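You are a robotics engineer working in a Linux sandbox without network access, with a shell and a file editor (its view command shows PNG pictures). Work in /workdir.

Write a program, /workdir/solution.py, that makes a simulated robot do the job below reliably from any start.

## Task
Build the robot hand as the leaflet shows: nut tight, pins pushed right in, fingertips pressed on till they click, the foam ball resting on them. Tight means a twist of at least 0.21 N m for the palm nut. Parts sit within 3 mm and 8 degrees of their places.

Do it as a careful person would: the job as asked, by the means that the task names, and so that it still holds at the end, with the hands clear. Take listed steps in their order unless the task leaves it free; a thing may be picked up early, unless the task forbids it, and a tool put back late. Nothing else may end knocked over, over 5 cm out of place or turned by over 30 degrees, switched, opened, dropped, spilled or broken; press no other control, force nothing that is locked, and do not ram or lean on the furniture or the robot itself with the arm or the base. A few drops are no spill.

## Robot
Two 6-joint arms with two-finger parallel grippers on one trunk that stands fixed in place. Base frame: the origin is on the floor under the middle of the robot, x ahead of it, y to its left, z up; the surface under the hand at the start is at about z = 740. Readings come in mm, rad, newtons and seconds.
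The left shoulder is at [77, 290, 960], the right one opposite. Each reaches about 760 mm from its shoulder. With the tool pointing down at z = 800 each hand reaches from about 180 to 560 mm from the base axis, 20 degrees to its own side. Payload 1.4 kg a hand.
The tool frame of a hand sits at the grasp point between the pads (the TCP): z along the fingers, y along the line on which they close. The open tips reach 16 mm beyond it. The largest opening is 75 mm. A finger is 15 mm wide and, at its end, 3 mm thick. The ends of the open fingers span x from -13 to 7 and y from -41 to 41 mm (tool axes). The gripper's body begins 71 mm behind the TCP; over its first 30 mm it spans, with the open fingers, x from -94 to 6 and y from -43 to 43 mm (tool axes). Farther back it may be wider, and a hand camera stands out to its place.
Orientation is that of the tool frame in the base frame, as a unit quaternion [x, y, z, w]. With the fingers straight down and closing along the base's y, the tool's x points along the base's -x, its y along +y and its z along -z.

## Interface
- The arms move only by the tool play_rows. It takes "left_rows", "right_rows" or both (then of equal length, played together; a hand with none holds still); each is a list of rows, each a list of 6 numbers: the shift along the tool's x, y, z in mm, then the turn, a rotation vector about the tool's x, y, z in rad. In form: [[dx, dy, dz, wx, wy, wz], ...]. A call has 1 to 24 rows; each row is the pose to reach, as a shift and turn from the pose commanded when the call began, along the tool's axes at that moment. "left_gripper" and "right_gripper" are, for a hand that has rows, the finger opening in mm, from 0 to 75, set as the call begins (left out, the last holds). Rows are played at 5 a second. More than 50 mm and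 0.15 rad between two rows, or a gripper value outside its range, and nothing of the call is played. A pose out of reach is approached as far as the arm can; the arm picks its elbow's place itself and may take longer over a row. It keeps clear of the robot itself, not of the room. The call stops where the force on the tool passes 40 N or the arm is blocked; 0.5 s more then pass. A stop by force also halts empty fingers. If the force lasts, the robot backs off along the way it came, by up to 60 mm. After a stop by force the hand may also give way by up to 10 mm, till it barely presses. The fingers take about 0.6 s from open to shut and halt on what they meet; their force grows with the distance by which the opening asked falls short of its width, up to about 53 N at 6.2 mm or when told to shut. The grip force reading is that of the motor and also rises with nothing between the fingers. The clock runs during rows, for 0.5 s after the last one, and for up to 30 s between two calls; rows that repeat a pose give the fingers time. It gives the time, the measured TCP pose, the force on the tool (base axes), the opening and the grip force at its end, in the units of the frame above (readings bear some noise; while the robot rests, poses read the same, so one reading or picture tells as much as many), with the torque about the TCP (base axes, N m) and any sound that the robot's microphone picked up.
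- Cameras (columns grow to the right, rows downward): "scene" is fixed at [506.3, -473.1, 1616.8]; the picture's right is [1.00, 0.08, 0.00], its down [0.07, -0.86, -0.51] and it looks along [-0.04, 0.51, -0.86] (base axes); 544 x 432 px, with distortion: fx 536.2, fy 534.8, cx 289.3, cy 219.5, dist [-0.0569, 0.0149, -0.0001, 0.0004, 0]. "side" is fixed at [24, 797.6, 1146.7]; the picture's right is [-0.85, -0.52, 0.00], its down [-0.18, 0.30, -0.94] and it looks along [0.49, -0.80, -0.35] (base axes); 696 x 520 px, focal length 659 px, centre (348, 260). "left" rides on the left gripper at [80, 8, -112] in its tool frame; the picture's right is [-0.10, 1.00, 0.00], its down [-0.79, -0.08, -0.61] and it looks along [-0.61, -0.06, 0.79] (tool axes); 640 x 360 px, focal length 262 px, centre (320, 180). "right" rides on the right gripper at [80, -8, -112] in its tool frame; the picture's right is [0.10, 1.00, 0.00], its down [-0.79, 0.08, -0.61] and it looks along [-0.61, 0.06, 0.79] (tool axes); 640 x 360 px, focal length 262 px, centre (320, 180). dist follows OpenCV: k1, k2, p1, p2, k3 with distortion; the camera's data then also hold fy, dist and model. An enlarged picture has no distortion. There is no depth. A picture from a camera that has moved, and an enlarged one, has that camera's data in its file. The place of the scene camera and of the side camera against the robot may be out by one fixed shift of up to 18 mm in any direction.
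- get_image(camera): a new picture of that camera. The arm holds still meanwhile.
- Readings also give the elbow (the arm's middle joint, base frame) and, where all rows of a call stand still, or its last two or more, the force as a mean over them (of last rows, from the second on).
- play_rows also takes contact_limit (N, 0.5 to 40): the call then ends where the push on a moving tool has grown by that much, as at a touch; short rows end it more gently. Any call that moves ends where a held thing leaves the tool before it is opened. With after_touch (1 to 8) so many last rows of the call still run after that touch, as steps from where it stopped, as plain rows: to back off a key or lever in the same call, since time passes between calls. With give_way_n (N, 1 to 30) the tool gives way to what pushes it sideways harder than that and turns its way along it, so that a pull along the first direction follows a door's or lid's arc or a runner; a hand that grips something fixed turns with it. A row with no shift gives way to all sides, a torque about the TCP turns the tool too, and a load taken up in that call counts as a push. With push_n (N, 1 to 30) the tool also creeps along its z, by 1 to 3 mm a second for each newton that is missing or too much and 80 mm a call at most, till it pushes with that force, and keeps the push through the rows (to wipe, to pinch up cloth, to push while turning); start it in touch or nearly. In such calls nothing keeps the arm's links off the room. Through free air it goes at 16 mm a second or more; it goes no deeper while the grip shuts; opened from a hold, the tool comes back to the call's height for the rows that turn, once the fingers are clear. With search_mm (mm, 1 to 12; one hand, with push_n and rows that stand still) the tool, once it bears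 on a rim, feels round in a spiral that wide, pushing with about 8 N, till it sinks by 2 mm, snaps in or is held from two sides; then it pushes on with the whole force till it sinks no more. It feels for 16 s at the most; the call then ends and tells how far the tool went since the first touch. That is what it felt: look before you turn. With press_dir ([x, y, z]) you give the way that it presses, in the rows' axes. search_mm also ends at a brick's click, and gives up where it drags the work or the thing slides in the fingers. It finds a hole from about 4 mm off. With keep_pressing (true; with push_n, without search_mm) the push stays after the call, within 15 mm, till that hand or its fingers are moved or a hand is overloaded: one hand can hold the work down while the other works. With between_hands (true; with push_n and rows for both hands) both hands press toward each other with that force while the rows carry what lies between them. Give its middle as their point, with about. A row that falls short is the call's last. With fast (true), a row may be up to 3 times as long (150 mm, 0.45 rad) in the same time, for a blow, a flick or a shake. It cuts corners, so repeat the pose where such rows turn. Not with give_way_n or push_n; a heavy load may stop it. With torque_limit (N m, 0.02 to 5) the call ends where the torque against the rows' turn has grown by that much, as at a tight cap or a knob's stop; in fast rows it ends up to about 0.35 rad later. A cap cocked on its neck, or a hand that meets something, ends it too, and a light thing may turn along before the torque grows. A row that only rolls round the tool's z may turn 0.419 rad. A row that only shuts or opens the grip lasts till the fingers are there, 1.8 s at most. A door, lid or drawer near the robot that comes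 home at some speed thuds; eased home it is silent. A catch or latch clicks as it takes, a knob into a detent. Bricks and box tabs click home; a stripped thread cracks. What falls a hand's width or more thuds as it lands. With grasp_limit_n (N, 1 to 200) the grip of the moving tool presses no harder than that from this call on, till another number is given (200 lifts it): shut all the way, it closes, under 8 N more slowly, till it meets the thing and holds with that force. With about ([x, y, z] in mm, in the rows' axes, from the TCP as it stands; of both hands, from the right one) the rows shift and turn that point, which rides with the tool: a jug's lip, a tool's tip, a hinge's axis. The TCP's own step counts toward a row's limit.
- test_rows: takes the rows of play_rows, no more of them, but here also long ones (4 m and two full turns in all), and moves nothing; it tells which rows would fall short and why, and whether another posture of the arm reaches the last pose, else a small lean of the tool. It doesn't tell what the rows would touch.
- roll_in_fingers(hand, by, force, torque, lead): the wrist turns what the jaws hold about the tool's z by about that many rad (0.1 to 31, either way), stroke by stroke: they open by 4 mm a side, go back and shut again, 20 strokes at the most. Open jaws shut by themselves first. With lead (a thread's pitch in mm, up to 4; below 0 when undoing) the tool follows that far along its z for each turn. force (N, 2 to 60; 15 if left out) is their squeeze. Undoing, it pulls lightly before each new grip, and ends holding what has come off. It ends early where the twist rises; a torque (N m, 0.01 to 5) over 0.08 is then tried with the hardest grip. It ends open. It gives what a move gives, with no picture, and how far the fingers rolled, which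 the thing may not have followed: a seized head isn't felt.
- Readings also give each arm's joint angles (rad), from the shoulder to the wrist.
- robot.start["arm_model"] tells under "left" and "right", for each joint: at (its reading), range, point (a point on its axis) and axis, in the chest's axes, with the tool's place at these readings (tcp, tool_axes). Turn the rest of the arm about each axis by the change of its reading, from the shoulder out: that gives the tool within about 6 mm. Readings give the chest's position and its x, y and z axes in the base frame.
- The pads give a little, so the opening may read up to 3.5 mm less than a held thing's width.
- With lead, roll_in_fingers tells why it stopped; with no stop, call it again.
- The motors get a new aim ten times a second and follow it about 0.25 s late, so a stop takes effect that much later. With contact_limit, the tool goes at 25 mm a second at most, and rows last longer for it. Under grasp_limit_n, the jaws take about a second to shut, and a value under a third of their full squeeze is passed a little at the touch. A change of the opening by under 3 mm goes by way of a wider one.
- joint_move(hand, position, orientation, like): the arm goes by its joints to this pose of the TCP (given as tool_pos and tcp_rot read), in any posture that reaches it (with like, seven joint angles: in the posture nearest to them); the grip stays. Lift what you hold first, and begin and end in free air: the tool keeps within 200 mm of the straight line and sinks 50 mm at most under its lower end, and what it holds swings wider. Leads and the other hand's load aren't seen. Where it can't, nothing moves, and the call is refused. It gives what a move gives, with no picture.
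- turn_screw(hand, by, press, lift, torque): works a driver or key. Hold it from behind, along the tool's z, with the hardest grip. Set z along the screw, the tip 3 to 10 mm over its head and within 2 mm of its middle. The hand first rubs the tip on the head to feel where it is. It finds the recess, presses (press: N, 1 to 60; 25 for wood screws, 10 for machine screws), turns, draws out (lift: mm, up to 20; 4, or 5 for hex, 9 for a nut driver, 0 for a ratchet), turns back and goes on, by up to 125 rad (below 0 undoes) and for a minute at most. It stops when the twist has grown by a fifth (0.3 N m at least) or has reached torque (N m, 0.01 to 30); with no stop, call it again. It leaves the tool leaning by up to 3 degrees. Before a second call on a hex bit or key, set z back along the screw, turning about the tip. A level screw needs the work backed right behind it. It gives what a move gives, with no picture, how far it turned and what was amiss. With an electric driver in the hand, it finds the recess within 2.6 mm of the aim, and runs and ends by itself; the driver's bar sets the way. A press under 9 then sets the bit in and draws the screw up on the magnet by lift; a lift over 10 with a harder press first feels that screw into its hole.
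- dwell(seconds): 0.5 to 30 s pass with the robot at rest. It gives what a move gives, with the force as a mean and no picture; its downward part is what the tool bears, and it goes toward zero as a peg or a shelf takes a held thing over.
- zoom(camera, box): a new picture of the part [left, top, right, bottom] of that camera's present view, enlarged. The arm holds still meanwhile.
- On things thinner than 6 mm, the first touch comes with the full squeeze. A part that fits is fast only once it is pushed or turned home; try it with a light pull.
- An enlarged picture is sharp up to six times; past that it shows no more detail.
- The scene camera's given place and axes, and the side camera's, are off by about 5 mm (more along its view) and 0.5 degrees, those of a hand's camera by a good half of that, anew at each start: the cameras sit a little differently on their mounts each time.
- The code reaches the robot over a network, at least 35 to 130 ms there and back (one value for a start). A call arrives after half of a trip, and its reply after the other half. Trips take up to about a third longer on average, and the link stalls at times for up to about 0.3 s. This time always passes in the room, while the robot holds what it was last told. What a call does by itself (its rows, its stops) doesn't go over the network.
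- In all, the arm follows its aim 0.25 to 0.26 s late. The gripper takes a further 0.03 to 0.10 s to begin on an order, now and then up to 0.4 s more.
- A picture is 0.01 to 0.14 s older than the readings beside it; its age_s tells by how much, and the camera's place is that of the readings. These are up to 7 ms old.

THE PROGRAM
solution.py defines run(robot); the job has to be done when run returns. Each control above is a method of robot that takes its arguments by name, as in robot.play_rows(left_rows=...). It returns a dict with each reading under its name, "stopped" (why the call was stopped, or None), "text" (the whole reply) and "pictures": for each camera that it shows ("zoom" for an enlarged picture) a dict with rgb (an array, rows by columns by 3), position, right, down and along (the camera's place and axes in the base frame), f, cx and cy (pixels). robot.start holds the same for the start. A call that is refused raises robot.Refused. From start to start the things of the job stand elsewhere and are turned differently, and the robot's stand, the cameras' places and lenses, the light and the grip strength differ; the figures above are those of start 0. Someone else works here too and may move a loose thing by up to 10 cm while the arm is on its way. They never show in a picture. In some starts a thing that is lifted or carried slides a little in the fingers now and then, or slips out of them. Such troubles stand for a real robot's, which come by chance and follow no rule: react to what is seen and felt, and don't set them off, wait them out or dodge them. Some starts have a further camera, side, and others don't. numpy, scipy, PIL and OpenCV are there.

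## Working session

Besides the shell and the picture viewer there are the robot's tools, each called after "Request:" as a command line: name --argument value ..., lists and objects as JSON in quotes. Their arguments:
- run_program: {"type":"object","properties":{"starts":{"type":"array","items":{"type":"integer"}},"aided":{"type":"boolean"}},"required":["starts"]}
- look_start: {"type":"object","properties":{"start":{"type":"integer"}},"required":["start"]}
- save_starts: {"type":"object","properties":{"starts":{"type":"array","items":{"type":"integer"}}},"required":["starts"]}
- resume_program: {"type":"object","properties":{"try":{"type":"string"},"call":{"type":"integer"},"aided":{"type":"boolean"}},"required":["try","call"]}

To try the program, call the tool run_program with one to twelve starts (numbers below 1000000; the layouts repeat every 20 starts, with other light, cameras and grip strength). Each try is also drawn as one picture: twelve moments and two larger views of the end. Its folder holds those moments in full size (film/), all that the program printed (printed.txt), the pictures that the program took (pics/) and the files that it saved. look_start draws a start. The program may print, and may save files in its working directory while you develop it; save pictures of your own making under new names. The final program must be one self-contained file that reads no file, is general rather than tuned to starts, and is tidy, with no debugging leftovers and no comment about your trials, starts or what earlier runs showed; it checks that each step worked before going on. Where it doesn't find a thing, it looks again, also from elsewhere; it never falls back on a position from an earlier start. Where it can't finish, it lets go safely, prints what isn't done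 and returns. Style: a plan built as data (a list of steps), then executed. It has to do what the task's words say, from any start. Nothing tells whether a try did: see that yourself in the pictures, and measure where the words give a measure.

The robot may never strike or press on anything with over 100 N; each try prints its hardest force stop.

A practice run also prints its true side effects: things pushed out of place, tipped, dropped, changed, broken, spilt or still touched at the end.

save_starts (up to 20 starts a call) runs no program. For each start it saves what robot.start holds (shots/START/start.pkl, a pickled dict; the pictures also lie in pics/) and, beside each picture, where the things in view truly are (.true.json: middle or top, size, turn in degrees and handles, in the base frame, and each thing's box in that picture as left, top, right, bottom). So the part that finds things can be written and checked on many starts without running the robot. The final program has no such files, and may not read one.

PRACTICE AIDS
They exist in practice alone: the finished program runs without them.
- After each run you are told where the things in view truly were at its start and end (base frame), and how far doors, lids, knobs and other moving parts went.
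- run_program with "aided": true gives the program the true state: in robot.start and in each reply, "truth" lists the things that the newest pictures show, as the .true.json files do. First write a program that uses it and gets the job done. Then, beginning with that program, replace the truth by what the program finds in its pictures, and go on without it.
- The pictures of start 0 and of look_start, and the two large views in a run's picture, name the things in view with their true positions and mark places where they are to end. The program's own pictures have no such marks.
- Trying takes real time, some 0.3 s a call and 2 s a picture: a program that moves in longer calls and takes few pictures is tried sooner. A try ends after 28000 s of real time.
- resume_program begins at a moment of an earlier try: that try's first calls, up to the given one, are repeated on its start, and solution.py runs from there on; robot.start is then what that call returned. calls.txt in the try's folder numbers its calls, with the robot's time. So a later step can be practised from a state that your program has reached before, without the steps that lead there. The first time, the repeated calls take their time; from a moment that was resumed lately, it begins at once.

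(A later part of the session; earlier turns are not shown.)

```bash
cd /workdir && cat src/i_work.py | head -c 29000
```

```text
# ---------------------------------------------------------------- getting about and looking

LOOKS = ((0, 0, 0), (0, 85, 0), (30, 50, 25), (40, 0, 0), (30, -50, -25), (0, -85, 0), (-25, 0, 0))
LOOKOUTS = ((330, 100), (330, 400), (550, 400), (550, 100))
PARKED = 80


def folded(arm, degrees):
    """The tool's pose with the arm drawn in and swung to its own side."""
    swung = standing(*arm.chain.foot, np.sign(arm.chain.foot[1]) * degrees * DEG, TABLE + 290)
    return swung @ shift(240) @ turn(-EY * 25 * DEG) @ DOWN


class Scout:
    """Takes the arms through free air, one at a time, and finds things with the cameras."""

    def __init__(self, robot):
        self.robot, self.arms = robot, [Arm(robot, side) for side in ("left", "right")]
        self.bench, self.out = Bench(self.arms), list(self.arms)
        self.scene = camera_pose(robot.start["pictures"]["scene"])
        for arm, other in permutations(self.arms):
            links = other.chain.links(other.joints(folded(other, PARKED)))
            joints = [carry(links[j], other.chain.points[j]) for j in (1, 2, 3)]
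            arm.neighbour = balls(np.linspace(joints[:2], joints[1:], 7).reshape(-1, 3), 56)

    def travel(self, arm, T, opening=None):
        for other in self.arms:
            if other is not arm:
                self.park(other)
        self.out = [arm]
        self.fly(arm, T, opening)

    def fly(self, arm, T, opening=None):
        """Takes the tool to T. Empty jaws narrow before they set out, or widen when they are there."""
        change = 0 if opening is None or arm.held else opening - arm.width
        if change < -1:
            arm.set_jaws(opening)
        shape = gripper(arm.width)
        if arm.held:
            shape.add(arm.held.kind.shape, arm.grip.T)
        arm.sweep(route(arm, T, shape, self.bench.cloud(arm.held)))
        if change > 1:
            arm.set_jaws(opening)
        if arm.held:
            arm.held.T = arm.T @ arm.grip.T

    def park(self, arm):
        if arm in self.out:
            self.fly(arm, folded(arm, PARKED))
            self.out.remove(arm)

    def viewpoint(self, arm, centre, distance, pitch=0, roll=0, lean=0):
        """A pose from which the hand's camera sees a point past the jaws, leaning more if it is far."""
        cloud, sight = self.bench.cloud(arm.held), unit((0, -0.34, 1))
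        for more in range(14):
            T = turn(EZ * heading(centre[:2] - arm.chain.foot)) @ turn(-EY * (pitch + 4 * more) * DEG)
            T = T @ turn(EX * lean * DEG) @ DOWN @ turn(EZ * roll * DEG)
            T = shift(*centre) @ T @ shift(*-carry(arm.camera, sight * (distance + 8 * more)))
            if arm.slack(T) > 0.03 and room(arm, gripper(75), T, cloud) >= FAR:
                return T
        return None

    def overview(self):
        """The scene camera's view, with the arms out of its way."""
        view = View(self.robot.start["pictures"]["scene"], self.scene)
        for arm in (a for a in self.arms if not a.held):
            self.park(arm)
        for arm in self.arms:
            wrist = view.project(carry(arm.T, arm.chain.wrist))
            if not self.out and np.linalg.norm(np.subtract(*view.on_level([wrist, view.centre], TABLE))) < 600:
                self.travel(arm, folded(arm, -PARKED))
        return View(mosaic(self.robot, "scene", 3), self.scene)

    def glances(self, stations):
        """Wide views from the hands, over each (arm, place) that can be reached."""
        for arm, place in stations:
            T = self.viewpoint(arm, np.r_[place[:2], TABLE], 400 if arm.held else 340)
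            if T is not None:
                with suppress(Setback):
                    self.travel(arm, T, 75)
                    arm.calm()
                    view = View(mosaic(self.robot, arm.side, 2), arm.T @ arm.camera)
                    view.colours[shadow(view, jaws(arm.width), arm.T, 2)] = KNOWN
                    yield view

    def search(self, found, near=None):
        """Looks near a place, then from the scene camera, then from all round, till found(view) holds."""
        close = [(arm, near) for arm in self.out if near is not None]
        around = [(arm, (x, y * np.sign(arm.chain.foot[1]))) for arm in [a for a in self.arms if a.held] or self.arms
                  for x, y in LOOKOUTS]
        return any(map(found, self.glances(close))) or found(self.overview()) or any(map(found, self.glances(around)))

    def muster(self, kinds, near=None):
        """Makes sure that the places of all parts of these kinds are known."""
        if any(map(self.bench.missing, kinds)) and not self.search(lambda v: self.bench.discover(v, kinds, True), near):
            raise Setback("not to be found: " + ", ".join(k.name for k in kinds if self.bench.missing(k)))

    def calibrate(self, arm):
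        """Learns an arm's errors by looking at the wrist base from several sides."""
        base = self.bench.base
        arm.earlier, arm.sightings = arm.sightings or arm.earlier, []
        for distance, look in product((230, 300), LOOKS):
            known = len(arm.sightings + arm.earlier)
            T = self.viewpoint(arm, base.centre, distance + 50 * (known < 2), *look)
            if T is None or distance > 230 and len(arm.sightings) > 5:
                continue
            with suppress(Setback):
                self.travel(arm, T, 75)
                reach = (60, 40, 25)[min(known, 2)]
                view = arm.look(base.centre, 60 + reach)
                eye = view.T[:3, 3]
                for seen in slide(view, BASE.shape, [base.T], reach=reach, grain=2):
                    T = shift(*eye) @ swing(base.centre - eye, carry(seen, BASE.middle) - eye) @ shift(*-eye) @ base.T
                    fit = Fit(T, doubt(T, T, 15, 6))
                    fit = self.bench.measure(arm, view, [base], fit, 10, spun(T, T[:3, 3], T[:3, 2], (0, 4, -4, 8, -8)))
                    for _ in range(2):
                        fit = self.bench.measure(arm, view, [base], Fit(fit.T, doubt(T, T, 15, 6)))
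                    if fit.score > GOOD:
                        arm.learn(base.T @ inv(fit.T) @ arm.T)
        if len(arm.sightings) < 3:
            arm.sightings = []
            raise Astray(f"the {arm.side} hand does not see the wrist base", base)

    def locate(self, arm, reach):
        """Measures what is built, from where the hand is, and gives the view."""
        bench, (centre, radius) = self.bench, self.bench.extent()
        view = arm.look(centre, radius + reach)
        level = standing(*centre[:2], heading(bench.base.T[:3, 0]))
        prior = Fit(level, doubt(level, shift(*centre), (reach / 2, reach / 2, 2), (0.5, 0.5, reach / 3)))
        guesses = spun(level, centre, EZ, np.linspace(-reach / 2, reach / 2, 5))
        fit = bench.measure(arm, view, bench.body, prior, reach, guesses)
        if fit.length > 20 and fit.score < GOOD - 0.05:
            if reach < 20:
                return self.locate(arm, 20)
            raise Astray("the hand that is being built is not where it was", bench.base)
        bench.move(bench.base, fit.T)
        return view

    def sight(self, arm, part, known=None):
        """Measures a loose part where it rests, afresh or adding to an earlier fit."""
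        level = shift(*part.centre)
        view = arm.look(part.centre, part.kind.radius + (6 if known else 22))
        if known:
            fit = self.bench.measure(arm, view, [part], Fit(part.T, known.doubt + doubt(part.T, level, 0.5, 0.3)), 4)
        else:
            prior = Fit(part.T, doubt(part.T, level, (15, 15, 3), (1, 1, 10)))
            fit = self.bench.measure(arm, view, [part], prior, 22, spun(part.T, part.centre, EZ, (0, 5, -5)))
        if fit.score < GOOD:
            if known:
                return self.sight(arm, part)
            raise Astray(f"the {part.kind.name} is not where it was", part)
        part.T = fit.T
        if not known and (part.kind is NUT or part.kind.waist and part.rolls):
            T = fit.T @ shift(z=2 * part.kind.waist) @ DOWN
            other = self.bench.measure(arm, view, [part], Fit(T, doubt(T, level, 2, 1)))
            if other.score ** 2 * other.length > fit.score ** 2 * fit.length:
                part.T = other.T
                raise Setback(f"the {part.kind.name} lies the other way round")
        return fit

    def inspect(self, arm, part, home):
        """Looks from where it shows best how far a part that was built in stands from home."""
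        bench, kind = self.bench, part.kind
        centre, radius = bench.extent()

        def telling(T):
            view = View(arm.lens, T @ arm.camera)
            screens = [*bench.screens(view, part.centre, kind.radius, part), Shape().add(jaws(75), T)]
            return np.sum(Trace(view, kind.shape, home, screens).slopes(home)[:, 2] ** 2)

        poses = [self.viewpoint(arm, centre, 140 + 1.3 * radius, *look) for look in LOOKS]
        for T in sorted((T for T in poses if T is not None), key=telling)[:-4:-1]:
            self.travel(arm, T, 75)
            seat, part.built = inv(bench.base.T) @ home, False
            try:
                view = self.locate(arm, 20)
            finally:
                part.T = home = bench.base.T @ seat
                part.built = True
            starts = [home @ shift(z=height) for height in np.arange(0, kind.depth + 3, 2)]
            fits = [bench.measure(arm, view, [part], Fit(T, doubt(T, T, (0.5, 0.5, 1.5), 2))) for T in starts]
            fit = max(fits, key=lambda f: f.score)
            if fit.score > GOOD:
                part.T = fit.T
                return (inv(home) @ fit.T)[2, 3]
        return np.inf


# ---------------------------------------------------------------- handling parts

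DETOUR = 0.8
THREAD, PITCH, TIGHT = 8.0, 1.25, 0.31


def nearest_like(kind, T, near):
    """Of the poses of a part that look like T, the one that is turned least from near."""
    spin = heading((inv(T) @ near)[:3, 0])
    return T @ turn(EZ * (spin if kind.fold >= 6 else spin - wrap(spin, 2 * np.pi / kind.fold)))


class Handler(Scout):
    """Picks parts up, puts them down and puts them in their seats."""

    def __init__(self, robot):
        super().__init__(robot)
        self.way, self.shunned = None, []

    def ways(self, options):
        """Each (arm, grasp); those that went wrong in this step are liked less."""
        return [(arm, replace(grasp, cost=grasp.cost + 0.6 * sum(a is arm and g.tool is grasp.tool for a, g in self.shunned)))
                for arm, grasp in product(self.arms, options)]

    def source(self, part, options=None, cloud=None):
        cloud = self.bench.cloud(part) if cloud is None else cloud
        return Site(self.ways(options or part.rest.grasps), part.T @ part.kind.turns, EZ * part.kind.hover, cloud)

    def nearest_foot(self, part):
        return min((arm.chain.foot for arm in self.arms), key=lambda foot: np.linalg.norm(foot - part.centre[:2]))

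    def way_out(self, part):
        """The direction that brings a part nearer or into the open; along or square to one that can roll."""
        foot = self.nearest_foot(part)
        way = foot - part.centre[:2]
        if np.linalg.norm(way) < 620:
            places = self.bench.free_places(part.kind.radius + 35, self.bench.cloud(part))
            reach, apart = cdist([foot, self.bench.base.T[:2, 3]], places)
            way = min(places[(np.abs(reach - 450) < 150) & (apart > 150)] - part.centre[:2], key=np.linalg.norm)
        return turn(EZ * (heading(way) - part.rolls * wrap(heading(way) - heading(part.T[:3, 2]), np.pi / 2)))[:3, 0]

    def poke(self, part, cloud):
        """The holds of the shut jaws' tip on top of a part, before and after it is dragged."""
        skin, way = carry(part.T, part.kind.skin), self.way_out(part)
        top = skin[skin[:, 2] > np.percentile(skin[:, 2], 80) - 1]
        spot = top[np.argsort(np.linalg.norm(top - top.mean(0) + 9 * way - 6 * EZ, axis=1))[:6]].mean(0)
        place = inv(part.T) @ shift(*spot) @ turn(EZ * heading(way))
        ways = self.ways([replace(poke, tool=place @ poke.tool) for poke in POKES if part.rolls * abs(poke.tool[1, 2]) < 0.1])
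        return transfer(*(Site(ways, shift(*way * far) @ part.T[None], 40 * EZ, cloud) for far in (0, 70)))[1:]

    def drag(self, part, hold, end):
        """Drags a part under the jaws' tip. A tall one tips, so the tip eases off early and lets it lie down."""
        arm, way = hold.arm, unit((end.T - hold.T)[:3, 3])
        self.reach_for(part, replace(hold, opening=0))
        arm.glide(arm.goal, rows=6, load=wrench(-EZ * 4))
        arm.glide(shift(*way * (15 if part.centre[2] > TABLE + 20 else 45)) @ arm.goal, 3)
        arm.glide(shift(*way * 25) @ arm.goal, 3, load=wrench(EZ))
        arm.retreat = shift(z=40) @ arm.goal
        raise Astray(f"the {part.kind.name} had to be dragged within reach", part)

    def unblock(self, part):
        """Makes room for a grasp on a part: puts a neighbour aside or, failing that, drags the part itself."""
        loose = [p for p in self.bench.parts if not p.built and p.rest is not UPRIGHT and gap(p.T, part.T)[0] < 250]
        for dragging, other in product((False, True), sorted(loose, key=lambda p: gap(p.T, part.T)[0])):
            cloud = self.bench.cloud(part, other)
            holds = self.poke(part, cloud) if dragging and part in loose else [self.source(part, cloud=cloud).choice()]
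            if holds[0] and other is part:
                return self.drag(part, *holds)
            if holds[0] and self.source(other).choice():
                hulls = [carry(h.T @ h.grasp.tool, gripper(h.opening).skin(12)) for h in holds]
                return self.put_aside(other, reserved=[balls(np.vstack(hulls), 2)])
        raise Setback(f"no hand gets at the {part.kind.name}")

    def stops(self, part, rest, cloud):
        """Poses in which a part could be put down, most of them nearby, each with its like poses."""
        kind, places = part.kind, self.bench.free_places(part.kind.radius + 22, cloud)
        places = places[np.argsort(np.linalg.norm(places - part.centre[:2], axis=1))]
        places = np.vstack([places[:40], places[40:800:9]])
        if not len(places):
            raise Setback(f"no room to put the {kind.name} down")
        return np.array([T @ kind.turns for place in places for T in kind.resting(rest, place, 30 * DEG)])

    def reach_for(self, part, hold):
        """Brings the open jaws round a part, measuring it on the way down."""
        arm, grasp = self.way = hold.arm, hold.grasp
        tool, fit = inv(part.T) @ hold.T @ grasp.tool, None
        self.travel(arm, shift(z=hold.hover) @ part.T @ tool, hold.opening)
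        arm.retreat, arm.clear = arm.goal, hold.opening
        for height in (18, 0):
            if part.built and part.kind is not BASE:
                self.locate(arm, 6)
            else:
                fit = self.sight(arm, part, fit)
            arm.settle(shift(z=height) @ part.T @ tool, 3 if height else 1.2)
        arm.retreat = shift(z=hold.hover) @ arm.goal
        return tool

    def pick(self, part, hold):
        part.T = hold.T
        arm, tool = hold.arm, self.reach_for(part, hold)
        arm.set_jaws(0, part.kind.squeeze)
        if abs(arm.width + 1 - hold.grasp.width) > 3.5:
            raise Setback(f"the jaws missed the {part.kind.name}")
        grip = inv(arm.T) @ part.T
        pinch = carry(grip @ tool, (0, 0, 9))
        grip = shift(pinch[0], 0, pinch[2]) @ swing((grip @ tool)[:3, 1], EY) @ shift(*-pinch) @ grip
        start, weight = arm.T[2, 3], wrench(EZ * part.kind.weight)
        if part.kind is BASE:
            arm.glide(arm.goal, rows=4, load=0.7 * weight)
            arm.load, arm.retreat = weight, None
        else:
            for rise in (16, 12, 8):
                if arm.T[2, 3] < start + 6:
                    arm.glide(shift(z=rise) @ arm.goal, 6, load=weight)
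            if arm.T[2, 3] < start + 6:
                raise Setback(f"the {part.kind.name} does not come up")
        arm.held, arm.origin = part, replace(hold, T=part.T)
        arm.grip = Fit(grip, doubt(grip, shift(z=9), (0.7, 0.4, 0.7), 1))
        arm.back_off()

    def put_down(self, hold):
        arm = hold.arm
        self.travel(arm, shift(z=hold.hover) @ hold.T @ inv(arm.grip.T))
        with suppress(Setback):
            self.check_grip(arm)
        tool, arm.retreat, arm.clear = hold.T @ inv(arm.grip.T), arm.goal, hold.opening
        arm.settle(shift(z=8) @ tool, 2)
        arm.glide(shift(z=-3) @ tool, 2.5, load=NO_LOAD)
        arm.held.T, arm.held = shift(*(arm.T - tool)[:2, 3]) @ hold.T, None
        arm.back_off()

    def spare(self, part, ways, rest, reserved=(), tilts=()):
        """The holds on a part at the places that are free and not reserved. From a tilt it settles by itself."""
        cloud = np.vstack([self.bench.cloud(part), *reserved])
        poses = self.stops(part, rest, cloud).reshape(-1, 4, 4)
        if tilts:
            poses = (poses[np.abs(poses[:, 2, 1]) < 0.1, None] @ spun(EYE, part.kind.middle, EY, tilts)).reshape(-1, 4, 4)
        site = Site(ways, poses, EZ * part.kind.hover, cloud)
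        site.efforts += toll(poses, part.T) + 0.06 * np.resize(np.abs(tilts), len(poses))
        return site

    def put_aside(self, part, rest=None, **more):
        self.put_down(self.fetch(part, partial(self.spare, ways=self.ways(part.rest.grasps), rest=rest or part.rest, **more)))

    def put_back(self, arm):
        """Frees a hand: a finger that stood goes back where it stood, anything else on the table."""
        part = arm.held
        rest = part.kind.rest(arm.origin.T)
        if rest is UPRIGHT:
            self.insert(arm.origin)
            part.T, arm.held = arm.origin.T, None
            return arm.back_off()
        hold = self.spare(part, [(arm, arm.origin.grasp)], rest).choice()
        if not hold:
            raise Setback(f"no way to put the {part.kind.name} down")
        self.put_down(hold)

    def stand_up(self, part):
        """Turns a part that has fallen back into its usual rest, a quarter turn at a time."""
        rests = part.kind.rests
        while part.rest is not rests[0] and rests[0] is not UPRIGHT:
            self.put_aside(part, rests[rests.index(part.rest) - 1], tilts=(-12, -6, 0, 6, 12))

    def fetch(self, part, target):
        """Picks a part up in a grasp that suits target(part), if need be by way of a stop on the table."""
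        for _ in range(5):
            source, seat = self.source(part), target(part)
            if source.choice() is None:
                self.unblock(part)
                continue
            cost, take, leave = transfer(source, seat)
            if cost > 1.5 and part.rest is not UPRIGHT:
                detour, first, stop = relay(source, seat, self.stops(part, part.rest, source.cloud))
                if detour + DETOUR < cost:
                    self.pick(part, first)
                    self.put_down(stop)
                    continue
            if not take:
                break
            self.pick(part, take)
            return leave
        raise Setback(f"no grasp takes the {part.kind.name} to its place")

    def check_grip(self, arm, far=True):
        """Measures how the part sits between the jaws; it may have slid or turned there."""
        part = arm.held
        view = arm.look(carry(arm.T @ arm.grip.T, part.kind.middle), part.kind.radius + 8)
        part.T = arm.T @ arm.grip.T

        def measured(shifts, turns, *search):
            prior = Fit(part.T, arm.grip.doubt + doubt(arm.grip.T, shift(z=9), (shifts, 0.3, shifts), (0.5, turns, 0.5)))
            return self.bench.measure(arm, view, [part], prior, *search)

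        best = measured(0.7, 1.5)
        if best.length < 20:
            return
        sight = unit(part.centre - view.T[:3, 3])
        for span, margin in ((4, 1.08), (10, 1.25))[:1 + (far and best.score < GOOD)]:
            turned = spun(part.T, carry(arm.T, 9 * EZ), arm.T[:3, 1], np.linspace(-2.4 * span, 2.4 * span, 7))
            guesses = [shift(*sight * span * k) @ T for k in (0, 0.8, -0.8) for T in turned]
            slid = measured(0.7 * span, 1.3 * span, 2 * span, guesses)
            best = slid if slid.merit > best.merit * margin else best
        if best.score < GOOD - 0.1:
            raise Setback(f"the {part.kind.name} does not sit right in the jaws")
        part.T, arm.grip = best.T, Fit(inv(arm.T) @ best.T, best.doubt)

    def aim(self, arm, host, seat):
        """Measures the held part and its seat from close by; gives the part's pose at home."""
        self.check_grip(arm)
        part = arm.held
        mouth = carry(host.T @ seat @ shift(z=part.kind.depth / 2), part.kind.middle * (part.kind is not FINGER))
        view = arm.look(mouth, min(part.kind.radius + 25, 50))
        prior = Fit(host.T, doubt(host.T, shift(*mouth), 0.7, 0.3))
        if host.kind is FINGER:
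            prior.doubt += doubt(host.T, host.T @ shift(z=14), 0.2, (1, 2, 0.5))
            fit = self.bench.measure(arm, view, [host], prior, 7)
        else:
            fit = self.bench.measure(arm, view, [host, *(p for p in self.bench.body if p is not host)], prior)
        if fit.score < GOOD - 0.05:
            self.locate(arm, 6)
            fit.T = host.T
        return nearest_like(part.kind, fit.T @ seat, part.T)

    def press(self, arm, tool, out, aim, least):
        """Pushes the held part on by one stage, feeling round if it catches; tells whether it got there."""
        goal, across = shift(*out * aim) @ tool, swing(EZ, out)
        arm.glide(goal, 2, load=NO_LOAD)
        spiral = circle(1, 0, np.arange(20)) * 3.5 * np.sin(np.linspace(0, np.pi, 20))[:, None]
        for push, offsets in product(arm.held.kind.pushes, (np.zeros((2, 3)), spiral)):
            arm.follow([shift(*offset) @ goal for offset in carry(across, offsets)], wrench(-out * push))
            beside, short = np.split((arm.T - tool)[:3, 3] @ across[:3, :3], [2])
            if short < least:
                return np.linalg.norm(beside) < 5
        return False

    def push_home(self, arm, tool, home):
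        """The last push. Tells whether the part is seen at home or, if it is a fingertip, heard to snap on."""
        part, out = arm.held, home[:3, 2]
        if part.kind is TIP:
            for push in (6, 9, 12, 15, 18):
                arm.glide(tool, rows=2, load=wrench(-out * push))
                if "snap" in arm.heard or "click" in arm.heard:
                    arm.glide(tool, rows=2, load=wrench(-out * (push + 3)))
                    return True
            return False
        arm.glide(tool, rows=2, load=wrench(-out * part.kind.pushes[-1]))
        self.check_grip(arm, far=False)
        return (inv(home) @ part.T)[2, 3] < part.kind.sinks and angle_between(part.T[:3, 2], out) < 10 * DEG

    def insert(self, hold, host=None, seat=None):
        """Brings the held part before its seat on a host, or to the hold's own pose, and pushes it in gently."""
        arm, part, home = hold.arm, hold.arm.held, hold.T
        kind = part.kind
        self.travel(arm, home @ shift(z=kind.depth + 30) @ inv(arm.grip.T))
        arm.retreat, arm.clear, arm.heard = arm.goal, hold.opening, ""
        for nudge in np.multiply(kind.nudge, (0, 1, -1, 2, -2)):
            self.check_grip(arm)
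            if host:
                self.locate(arm, 6)
                home = nearest_like(kind, host.T @ seat, part.T)
                arm.settle(home @ shift(z=kind.depth + 13) @ inv(arm.grip.T), 1.5, 8)
                home = self.aim(arm, host, seat)
            out = home[:3, 2]
            tool = shift(*nudge * unit(np.cross(arm.T[:3, 1], out))) @ home @ inv(arm.grip.T)
            arm.settle(shift(*out * (kind.depth + 4)) @ tool, 0.8, 4)
            inside = all(self.press(arm, tool, out, *stage) for stage in kind.stages)
            if (inside or gap(arm.T, tool)[0] < kind.sinks) and self.push_home(arm, tool, home):
                break
            arm.glide(shift(*out * (kind.depth + 25)) @ tool, 4, load=arm.burden())
            caught = (arm.T - tool)[:3, 3] @ out < kind.depth - 1
            if caught:
                break
        else:
            raise Setback(f"the {kind.name} does not go in")
        arm.retreat = tool @ shift(z=-50) if hold.grasp.skew else shift(*out * (kind.depth + 30)) @ tool

    def screw(self, arm, nut, height):
        """Turns the nut down, stroke by stroke, till it takes a twist of TIGHT more than running free."""
        axis, tool = shift(*nut.T[:3, 3]), shift(z=-height) @ arm.goal

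        def at(angle, rise):
            return shift(z=rise) @ axis @ turn(EZ * angle) @ inv(axis) @ tool

        def twist():
            return arm.reply[f"{arm.side}_torque"][2]

        def end(way, angle=0.0):
            while arm.slack(at(angle + way, 4)) > 0.08 and room(arm, gripper(36), at(angle + way, 0), cloud) > 12:
                angle += way
            return angle

        cloud, idle = self.bench.cloud(*self.bench.built), []
        first, last = end(8 * DEG), end(-8 * DEG)
        for _ in range(int(1.6 * THREAD / PITCH * 2 * np.pi / max(first - last, 1)) + 2):
            middle = (first + last) / 2
            angle = heading((arm.T @ inv(at(middle, 0)))[:3, 0]) + middle
            arm.follow([at(a, height + 0.5) for a in np.linspace(angle, first, int(abs(first - angle) / 0.14) + 2)])
            arm.settle(arm.goal, 1.5)
            arm.set_jaws(0)
            stroke = np.linspace(first, last, int((first - last) / 0.14) + 2)
            heights = np.maximum(height - (first - stroke) * PITCH / (2 * np.pi), 0)
            arm.follow([at(a, h) for a, h in zip(stroke, heights)], wrench(-EZ * 2), torque_limit=0.2)
            height, free = heights[-1], np.median(idle or [0.05])
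            if arm.reply["stopped"] or twist() > free + 0.1:
                for _ in range(14):
                    before, further = twist(), axis @ turn(-EZ * 3 * DEG) @ inv(axis) @ arm.goal
                    arm.follow([further if arm.slack(further) > 0.02 else arm.goal] * 2)
                    if (before + twist()) / 2 > free + TIGHT:
                        return
            else:
                idle.append(twist())
            arm.follow([arm.T], NO_LOAD)
            arm.set_jaws(36)
        raise Setback("the nut does not get tight")
```

```bash
cd /workdir && cat src/i_work.py | tail -c +29001; cat src/j_plan.py
```

```text
# ---------------------------------------------------------------- where to build

ROUND = [turn(EZ * k * THIRD) for k in range(3)]
CUP, DECK, PALM, CRADLE = shift(23, 0, 30), shift(z=72), shift(z=8), shift(z=106.5)
SOCKET, EYELET = shift(53, 0, 7.2), shift(53, -15.4, 21) @ QUARTER @ FLAT


def site_costs(handler, places, yaws):
    """How awkward the job is with the wrist base at each place and yaw, and which parts are in the way there."""
    bench, arms = handler.bench, handler.arms
    decks = np.array([standing(*place, yaw) @ DECK for place in places for yaw in yaws])
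    hand = np.vstack([PLATE.skin, *(carry(third @ SOCKET, FINGER.skin) for third in ROUND)])
    hull, near = gripper(40).skin(16), shift(280, 0, TABLE + 95) @ DOWN

    def seating(options, seat, out):
        homes, ways, cramped = np.array([decks @ third @ seat for third in ROUND]), list(product(arms, options)), []
        read = {arm: arm.chain.forward(arm.rough_joints(near)) @ inv(near) @ homes for arm in arms}
        for arm, grasp in ways:
            shape, tools = gripper(grasp.width + 9), (grasp.tool, shift(*out) @ grasp.tool)
            points = np.vstack([carry(T, hull) for T in tools])
            points = points[carry(homes[0, 0], points)[:, 2] < bench.board[2] + 15]
            rear = (read[arm][:, :len(yaws), 0, :3] @ points.T).min(2, initial=0)
            clear = read[arm][..., 0, 3] + np.tile(rear, len(places)) - bench.board[0]
            fits = all(shape.distance(carry(inv(seat @ T), hand)).min() > 2 for T in tools)
            cramped.append(np.where(fits & (clear > 29), np.maximum(55 - clear, 0) ** 2 / 500, np.inf))
        return efforts(ways, homes, homes[..., :3, :3] @ out) + cramped

    def picking(part):
        radius, height = (72, 115) if part.kind in (MOTOR, PLATE, NUT) else (84, 200)
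        source = handler.source(part)
        table = np.full((len(source.ways), len(places)), np.inf)
        for way, k in np.argwhere(source.efforts < 1):
            if k % 3 == 0 or part.kind.fold < 24:
                points = carry(source.poses[k] @ source.ways[way][1].tool, hull)
                clear = cdist(places, points[points[:, 2] < TABLE + height, :2]).min(1) > radius
                table[way, clear] = np.minimum(table[way, clear], max(source.efforts[way, k], source.cost(way)))
        table[:, cdist(places, carry(part.T, part.kind.skin)[:, :2]).min(1) < 76] = np.inf
        return table

    sockets = seating(FINGER.grasps, SOCKET, 54 * EZ)
    fingers = np.array([(np.repeat(picking(f), len(yaws), 1)[:, None] + sockets).min(0) for f in bench.sort(FINGER)])
    hops = (sockets[:, :, None] + sockets[:, None]).min(0)
    fingers = np.minimum(fingers, (fingers[:, :, None] + hops).min(1) + DETOUR)
    costs = np.min([fingers[order, range(3)].sum(0) for order in permutations(range(3))], axis=0)
    costs += seating(PIN.grasps, EYELET, 58 * EZ).min(0).sum(0)
    costs += np.minimum(seating(CLAMPS, EYELET, FINGER.hover * EX).min(0), 3).sum(0) / 2
    strokes = efforts([(arm, NUT.grasps[0]) for arm in arms], decks[::len(yaws), None] @ PALM @ NUT.turns, (NUT.hover + 20) * EZ)
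    sweep = np.isfinite(strokes).sum(2).max(0)
    blocked = {p: np.isinf(picking(p).min(0)) for p in bench.parts if p.kind not in (BASE, FINGER)}
    extra = np.where(sweep > 8, 0.15 * np.maximum(15 - sweep, 0), np.inf) + 0.2 * sum(blocked.values())
    costs = costs.reshape(len(places), -1)
    nudged = np.minimum(np.maximum(np.roll(costs, 1, 1), np.roll(costs, -1, 1)), costs + 8)
    return 0.6 * costs + 0.4 * nudged + extra[:, None], blocked


# ---------------------------------------------------------------- the job

@dataclass(eq=False)
class Step:
    """An action of the Builder. Most concern a named part of a kind, which has its seat on a named host."""
    text: str
    action: callable
    name: str = None
    kind: Kind = None
    host: str = None
    seat: np.ndarray = None


class Builder(Handler):
    ATTEMPTS = 7

    def __init__(self, robot, plan):
        super().__init__(robot)
        self.plan, self.todo, self.named = plan, list(plan), {}

    def home(self, step):
        return self.named[step.host].T @ step.seat

    def wake(self, step):
        for arm in self.arms:
            arm.find_camera()
        view = self.overview()
        fit = find(view, BASE, BASE.rests, self.bench.area, height=12)
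        if fit.score > FOUND:
            self.scene = view.T = shift(z=TABLE - fit.T[2, 3]) @ view.T
        self.bench.discover(view, KINDS)
        self.bench.chart(view)

    def take_bearings(self, step):
        self.muster([BASE])
        base = self.named[BASE.name] = self.bench.base
        base.T = standing(*base.centre[:2], heading(base.T[:3, 0]))
        for arm in sorted(self.arms, key=lambda a: a not in self.out):
            self.calibrate(arm)

    def count_parts(self, step):
        self.muster(KINDS)

    def set_base(self, step):
        """Stands the wrist base where both arms can work all round it, and clears that place first."""
        self.muster(KINDS)
        bench, base = self.bench, self.bench.base
        places = GRID[::7, ::7][bench.margin[::7, ::7] > 78]
        reach = np.linalg.norm(places - self.nearest_foot(base), axis=1)
        places = np.vstack([base.T[:2, 3], places[(places[:, 0] > 300) & (reach < 500)]])
        yaws = heading(base.T[:3, 0]) + np.arange(0, THIRD, 10 * DEG)
        costs, blocked = site_costs(self, places, yaws)
        middle = np.mean([part.centre[:2] for part in bench.parts], axis=0)
        costs += 0.001 * cdist(places, places[:1]) + (cdist(places, [middle]) / 500) ** 2
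        costs[0, 0] -= 0.4
        place, yaw = np.unravel_index(costs.argmin(), costs.shape)
        site = standing(*places[place], yaws[yaw])
        for part in (p for p in blocked if blocked[p][place]):
            self.put_aside(part, reserved=[balls(carry(site, Shape().round((82, 0), (82, 190)).skin(12)), 2)])
        if place or yaw:
            self.put_down(self.fetch(base, lambda _: Site(self.ways(BASE.grasps), site @ BASE.turns, EZ * BASE.hover, bench.cloud(base))))

    def target(self, step, part, rest=None):
        """The holds on a part in its seat. A pin may go in turned any way, but rather with a flat on top."""
        home, kind, ways = self.home(step), step.kind, self.ways((rest or part.rest).grasps)
        turns = NUT.turns if kind is PIN else kind.turns
        site = Site(ways, home @ turns, home[:3, 2] * (kind.depth + 30), self.bench.cloud(part))
        site.efforts += 0.7 * (np.arange(len(turns)) * kind.fold % len(turns) > 0)
        return site

    def cost(self, step, part):
        return transfer(self.source(part), self.target(step, part))[0]

    def detour(self, step, part, stop):
        """The cost if a finger is first stood in the socket of a later step and gripped anew there."""
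        if step.kind is not FINGER or stop is step:
            return np.inf
        return self.cost(stop, part) + transfer(*(self.target(s, part, UPRIGHT) for s in (stop, step)))[0] + DETOUR

    def alike(self, step):
        return [s for s in self.todo if s.kind is step.kind and s.action is step.action]

    def allot(self, steps):
        """The least cost of doing like steps with the loose parts, and the part for the first of them."""
        self.muster([steps[0].kind])
        parts = self.bench.sort(steps[0].kind)
        costs = np.array([[min(self.cost(s, p), self.detour(s, p, steps[-1]), 9) for s in steps] for p in parts])
        costs[:, 0] = [-99 if gap(p.T, self.home(steps[0]))[0] < 20 else 1.01 * cost for p, cost in zip(parts, costs[:, 0])]
        total, order = min((costs[order, range(len(steps))].sum(), order) for order in permutations(range(len(parts))))
        return total, parts[order[0]]

    def number_sockets(self, step):
        """Lets that socket come last which serves best as a stop for the other fingers."""
        steps, plate = [s for s in self.todo if s.kind is FINGER], self.named[PLATE.name]
        plate.T = plate.T @ ROUND[np.argmin([self.allot(steps[k:] + steps[:k])[0] for k in range(3)])]

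    def mount_finger(self, step):
        """Mounts a finger, by way of a free socket if it has fallen or if no one grasp serves."""
        if step.name in self.named:
            return self.mount(step)
        self.muster([FINGER])
        free = [s for s in self.alike(step) if all(gap(p.T, self.home(s))[0] > 20 for p in self.bench.sort(FINGER))]
        for part in (p for p in self.bench.sort(FINGER) if p.rest is not UPRIGHT):
            self.lodge(min(free, key=lambda s: (self.cost(s, part), self.target(s, part).choice() is None)), part)
            return self.mount_finger(step)
        part = self.allot(self.alike(step))[1]
        stop = min(free, key=partial(self.detour, step, part), default=step)
        if self.detour(step, part, stop) < self.cost(step, part):
            self.lodge(stop, part)
        self.mount(step, part)

    def lodge(self, step, part):
        """Stands a finger in the socket of a step for the time being."""
        try:
            self.mount(step, part)
        finally:
            self.named.pop(step.name, part).built = False

    def mount(self, step, part=None):
        """Puts a part in its seat, and looks whether it is there."""
        if step.name not in self.named:
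            part = part or self.allot(self.alike(step))[1]
            self.stand_up(part)
            hold = self.fetch(part, partial(self.target, step))
            self.insert(hold, self.named[step.host], step.seat)
            arm = hold.arm
            part.T, part.built, arm.held, self.named[step.name] = arm.T @ arm.grip.T, True, None, part
            arm.back_off()
        if step.kind is not TIP and self.offset(step) > step.kind.stages[-1][1] + 1:
            self.named.pop(step.name).built = False
            raise Setback(f"the {step.name} is not in its seat")

    def offset(self, step):
        part = self.named[step.name]
        return self.inspect((self.out or self.arms)[0], part, nearest_like(part.kind, self.home(step), part.T))

    def tighten(self, step):
        nut = self.named[step.name]
        source = self.source(nut, NUT.grasps[:1])
        ways = [way for way in range(len(source.ways)) if source.best(way)]
        if not ways:
            raise Setback("no hand gets at the nut")
        hold = source.best(max(ways, key=lambda way: np.isfinite(source.efforts[way]).sum()))
        self.reach_for(nut, replace(hold, opening=36))
        self.screw(hold.arm, nut, max((inv(self.home(step)) @ nut.T)[2, 3], 0))
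        hold.arm.retreat = shift(z=hold.hover) @ hold.arm.T
        hold.arm.back_off()
        if self.offset(step) > 1.5:
            raise Setback("the nut is not down on the plate")

    def clamp(self, step):
        """Squeezes a pin right in, with one jaw on its head and one behind its socket."""
        pin = self.named[step.name]
        hold = Site(self.ways(CLAMPS), self.home(step)[None], EZ * FINGER.hover, self.bench.cloud(pin)).choice()
        if hold:
            self.reach_for(pin, replace(hold, opening=75))
            hold.arm.set_jaws(0)
            beyond, hold.arm.clear = hold.arm.width - CLAMPED, hold.opening
            hold.arm.back_off()
            if abs(beyond) < 0.7:
                pin.T = nearest_like(PIN, self.home(step), pin.T)
                return
        if self.offset(step) > (0.5 if hold else 1.5):
            raise Setback(f"the {step.name} is not right in")

    def withdraw(self, step):
        for arm in self.arms:
            self.park(arm)

    def recover(self, setback):
        """Gets the hands clear and empty, and looks for what has gone astray."""
        for arm in self.arms:
            if arm.held and arm.width < 4:
                setback, arm.held = Astray("dropped", arm.held), None
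                setback.part.T = arm.T
            arm.back_off()
        if isinstance(setback, Astray) and setback.part.built:
            if len(self.bench.built) == 1:
                self.todo[:] = [s for s in self.plan if s in self.todo or s.kind is BASE]
            self.search(self.bench.rediscover, setback.part.centre if all(a.sightings for a in self.arms) else None)
        elif isinstance(setback, Astray):
            self.bench.parts = [p for p in self.bench.parts if p is not setback.part]
            self.muster([setback.part.kind], setback.part.centre)
        elif self.way:
            self.shunned.append(self.way)
        for arm in self.arms:
            if arm.held:
                self.put_back(arm)

    def work(self):
        """Does the steps in turn, each again after a setback; gives the last setback if one cannot be done."""
        setback, failed = None, []
        while self.todo and failed.count(self.todo[0]) < self.ATTEMPTS:
            try:
                if setback:
                    self.recover(setback)
                self.todo[0].action(self, self.todo[0])
                self.todo, self.shunned, setback = self.todo[1:], [], None
            except Exception as error:
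                print(f"{self.todo[0].text}: {error}")
                setback, failed = error, [*failed, self.todo[0]]
        return setback


def make_plan():
    def mounting(name, kind, host, seat, action=Builder.mount):
        return Step(f"put the {name} on the {host}", action, name, kind, host, seat)

    thirds = list(zip(("first", "second", "third"), ROUND))
    nut = mounting(NUT.name, NUT, PLATE.name, PALM)
    pins = [mounting(f"{nth} pin", PIN, PLATE.name, third @ EYELET) for nth, third in thirds]
    return [
        Step("look over the table", Builder.wake),
        Step("take the arms' bearings", Builder.take_bearings),
        Step("count the parts", Builder.count_parts),
        Step("stand the wrist base within reach", Builder.set_base, kind=BASE),
        Step("take the arms' bearings there", Builder.take_bearings, kind=BASE),
        *(mounting(f"{nth} motor", MOTOR, BASE.name, third @ CUP) for nth, third in thirds),
        mounting(PLATE.name, PLATE, BASE.name, DECK),
        nut,
        replace(nut, text="tighten the palm nut", action=Builder.tighten),
        Step("number the sockets", Builder.number_sockets),
        *(mounting(f"{nth} finger", FINGER, PLATE.name, third @ SOCKET, Builder.mount_finger) for nth, third in thirds),
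        *(s for pin in pins for s in (pin, replace(pin, text=f"push the {pin.name} right in", action=Builder.clamp))),
        *(mounting(f"{nth} fingertip", TIP, f"{nth} finger", PEG) for nth, _ in thirds),
        mounting(BALL.name, BALL, PLATE.name, CRADLE),
        Step("take the hands away", Builder.withdraw),
    ]


def run(robot):
    builder = Builder(robot, make_plan())
    setback = builder.work()
    if builder.todo:
        for action in (builder.recover, builder.withdraw):
            with suppress(Exception):
                action(setback)
        print("Not done: " + "; ".join(step.text for step in builder.todo))
    else:
        print("The hand is built.")
```

```bash
cd /workdir && awk 'length>120 {print FILENAME": "FNR": "length": "$0}' src/*.py; ls src; python -m pyflakes --version 2>/dev/null
```

```text
src/c_parts.py: 28: 122:     arm = Shape().solid(corners((0, 67), (-half, half), (0, thick))).solid(corners((39, 67), (-half, half), (thick, top)))
src/c_parts.py: 35: 123:     arm.add(Shape().rings((3.9, thick)), shift(23)).add(Shape().rings((3.7, half)), shift(53, 0, 21) @ turn(EX * 90 * DEG))
src/c_parts.py: 183: 121:         return [standing(*place[:2], yaw) @ centred for yaw in np.arange(0, period - 0.01 if period > 1 else 0.01, step)]
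src/c_parts.py: 187: 124:             [Rest(EYE, [g for k in range(6) for g in grasps(standing(0, 0, k * 20 * DEG, 60), 8, (0, 8, 15, 22, 28, 34))])],
src/c_parts.py: 204: 125:            [fallen(shift(z=7.9) @ FLAT, shift(-9, 0, 2.4), 18.1, dislike=4), fallen(shift(z=15.9) @ DOWN, shift(z=2), 18.1)],
src/c_parts.py: 214: 140: POKES = [Grasp(standing(0, 0, yaw * DEG, 4) @ turn(-EY * lean * DEG) @ DOWN @ turn(EZ * roll * DEG) @ shift(z=-JAW_TIP), 0, lean / 70, True)
src/e_arm.py: 73: 121:         return self._footing(self.errors) @ self.chain.forward(q + self.errors[:6] + self.errors[6:12] * self._levers(q))
src/f_find.py: 65: 124:             poses = slide(near, kind.shape, kind.resting(rest, place, 8 * DEG), screens, 5 + 0.5 * kind.radius, grain, True)
src/g_reach.py: 22: 121:         free = min(free, (np.linalg.norm(high[:, :3] - knuckle - np.outer(along, bone), axis=1) - high[:, 3]).min() - 48)
src/g_reach.py: 158: 128:             sides = [[raised(T, share * (top + rise - T[2, 3]), drawn) for share, drawn in ((0.7, 0), (1, draw))] for T in ends]
src/h_bench.py: 144: 124:         whole = replace(BASE, shape=joined([self.base, *(p for p in self.built if p.kind is not BASE)]), fold=1, gloss=0.25)
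src/i_work.py: 212: 126:         return [(arm, replace(grasp, cost=grasp.cost + 0.6 * sum(a is arm and g.tool is grasp.tool for a, g in self.shunned)))
src/i_work.py: 238: 126:         ways = self.ways([replace(poke, tool=place @ poke.tool) for poke in POKES if part.rolls * abs(poke.tool[1, 2]) < 0.1])
src/i_work.py: 327: 122:             poses = (poses[np.abs(poses[:, 2, 1]) < 0.1, None] @ spun(EYE, part.kind.middle, EY, tilts)).reshape(-1, 4, 4)
src/i_work.py: 333: 126:         self.put_down(self.fetch(part, partial(self.spare, ways=self.ways(part.rest.grasps), rest=rest or part.rest, **more)))
src/i_work.py: 381: 121:             prior = Fit(part.T, arm.grip.doubt + doubt(arm.grip.T, shift(z=9), (shifts, 0.3, shifts), (0.5, turns, 0.5)))
src/j_plan.py: 49: 129:     strokes = efforts([(arm, NUT.grasps[0]) for arm in arms], decks[::len(yaws), None] @ PALM @ NUT.turns, (NUT.hover + 20) * EZ)
src/j_plan.py: 118: 138:             self.put_down(self.fetch(base, lambda _: Site(self.ways(BASE.grasps), site @ BASE.turns, EZ * BASE.hover, bench.cloud(base))))
src/j_plan.py: 145: 124:         costs[:, 0] = [-99 if gap(p.T, self.home(steps[0]))[0] < 20 else 1.01 * cost for p, cost in zip(parts, costs[:, 0])]
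a_geometry.py
b_shapes.py
c_parts.py
d_fit.py
e_arm.py
f_find.py
g_reach.py
h_bench.py
i_work.py
j_plan.py
```

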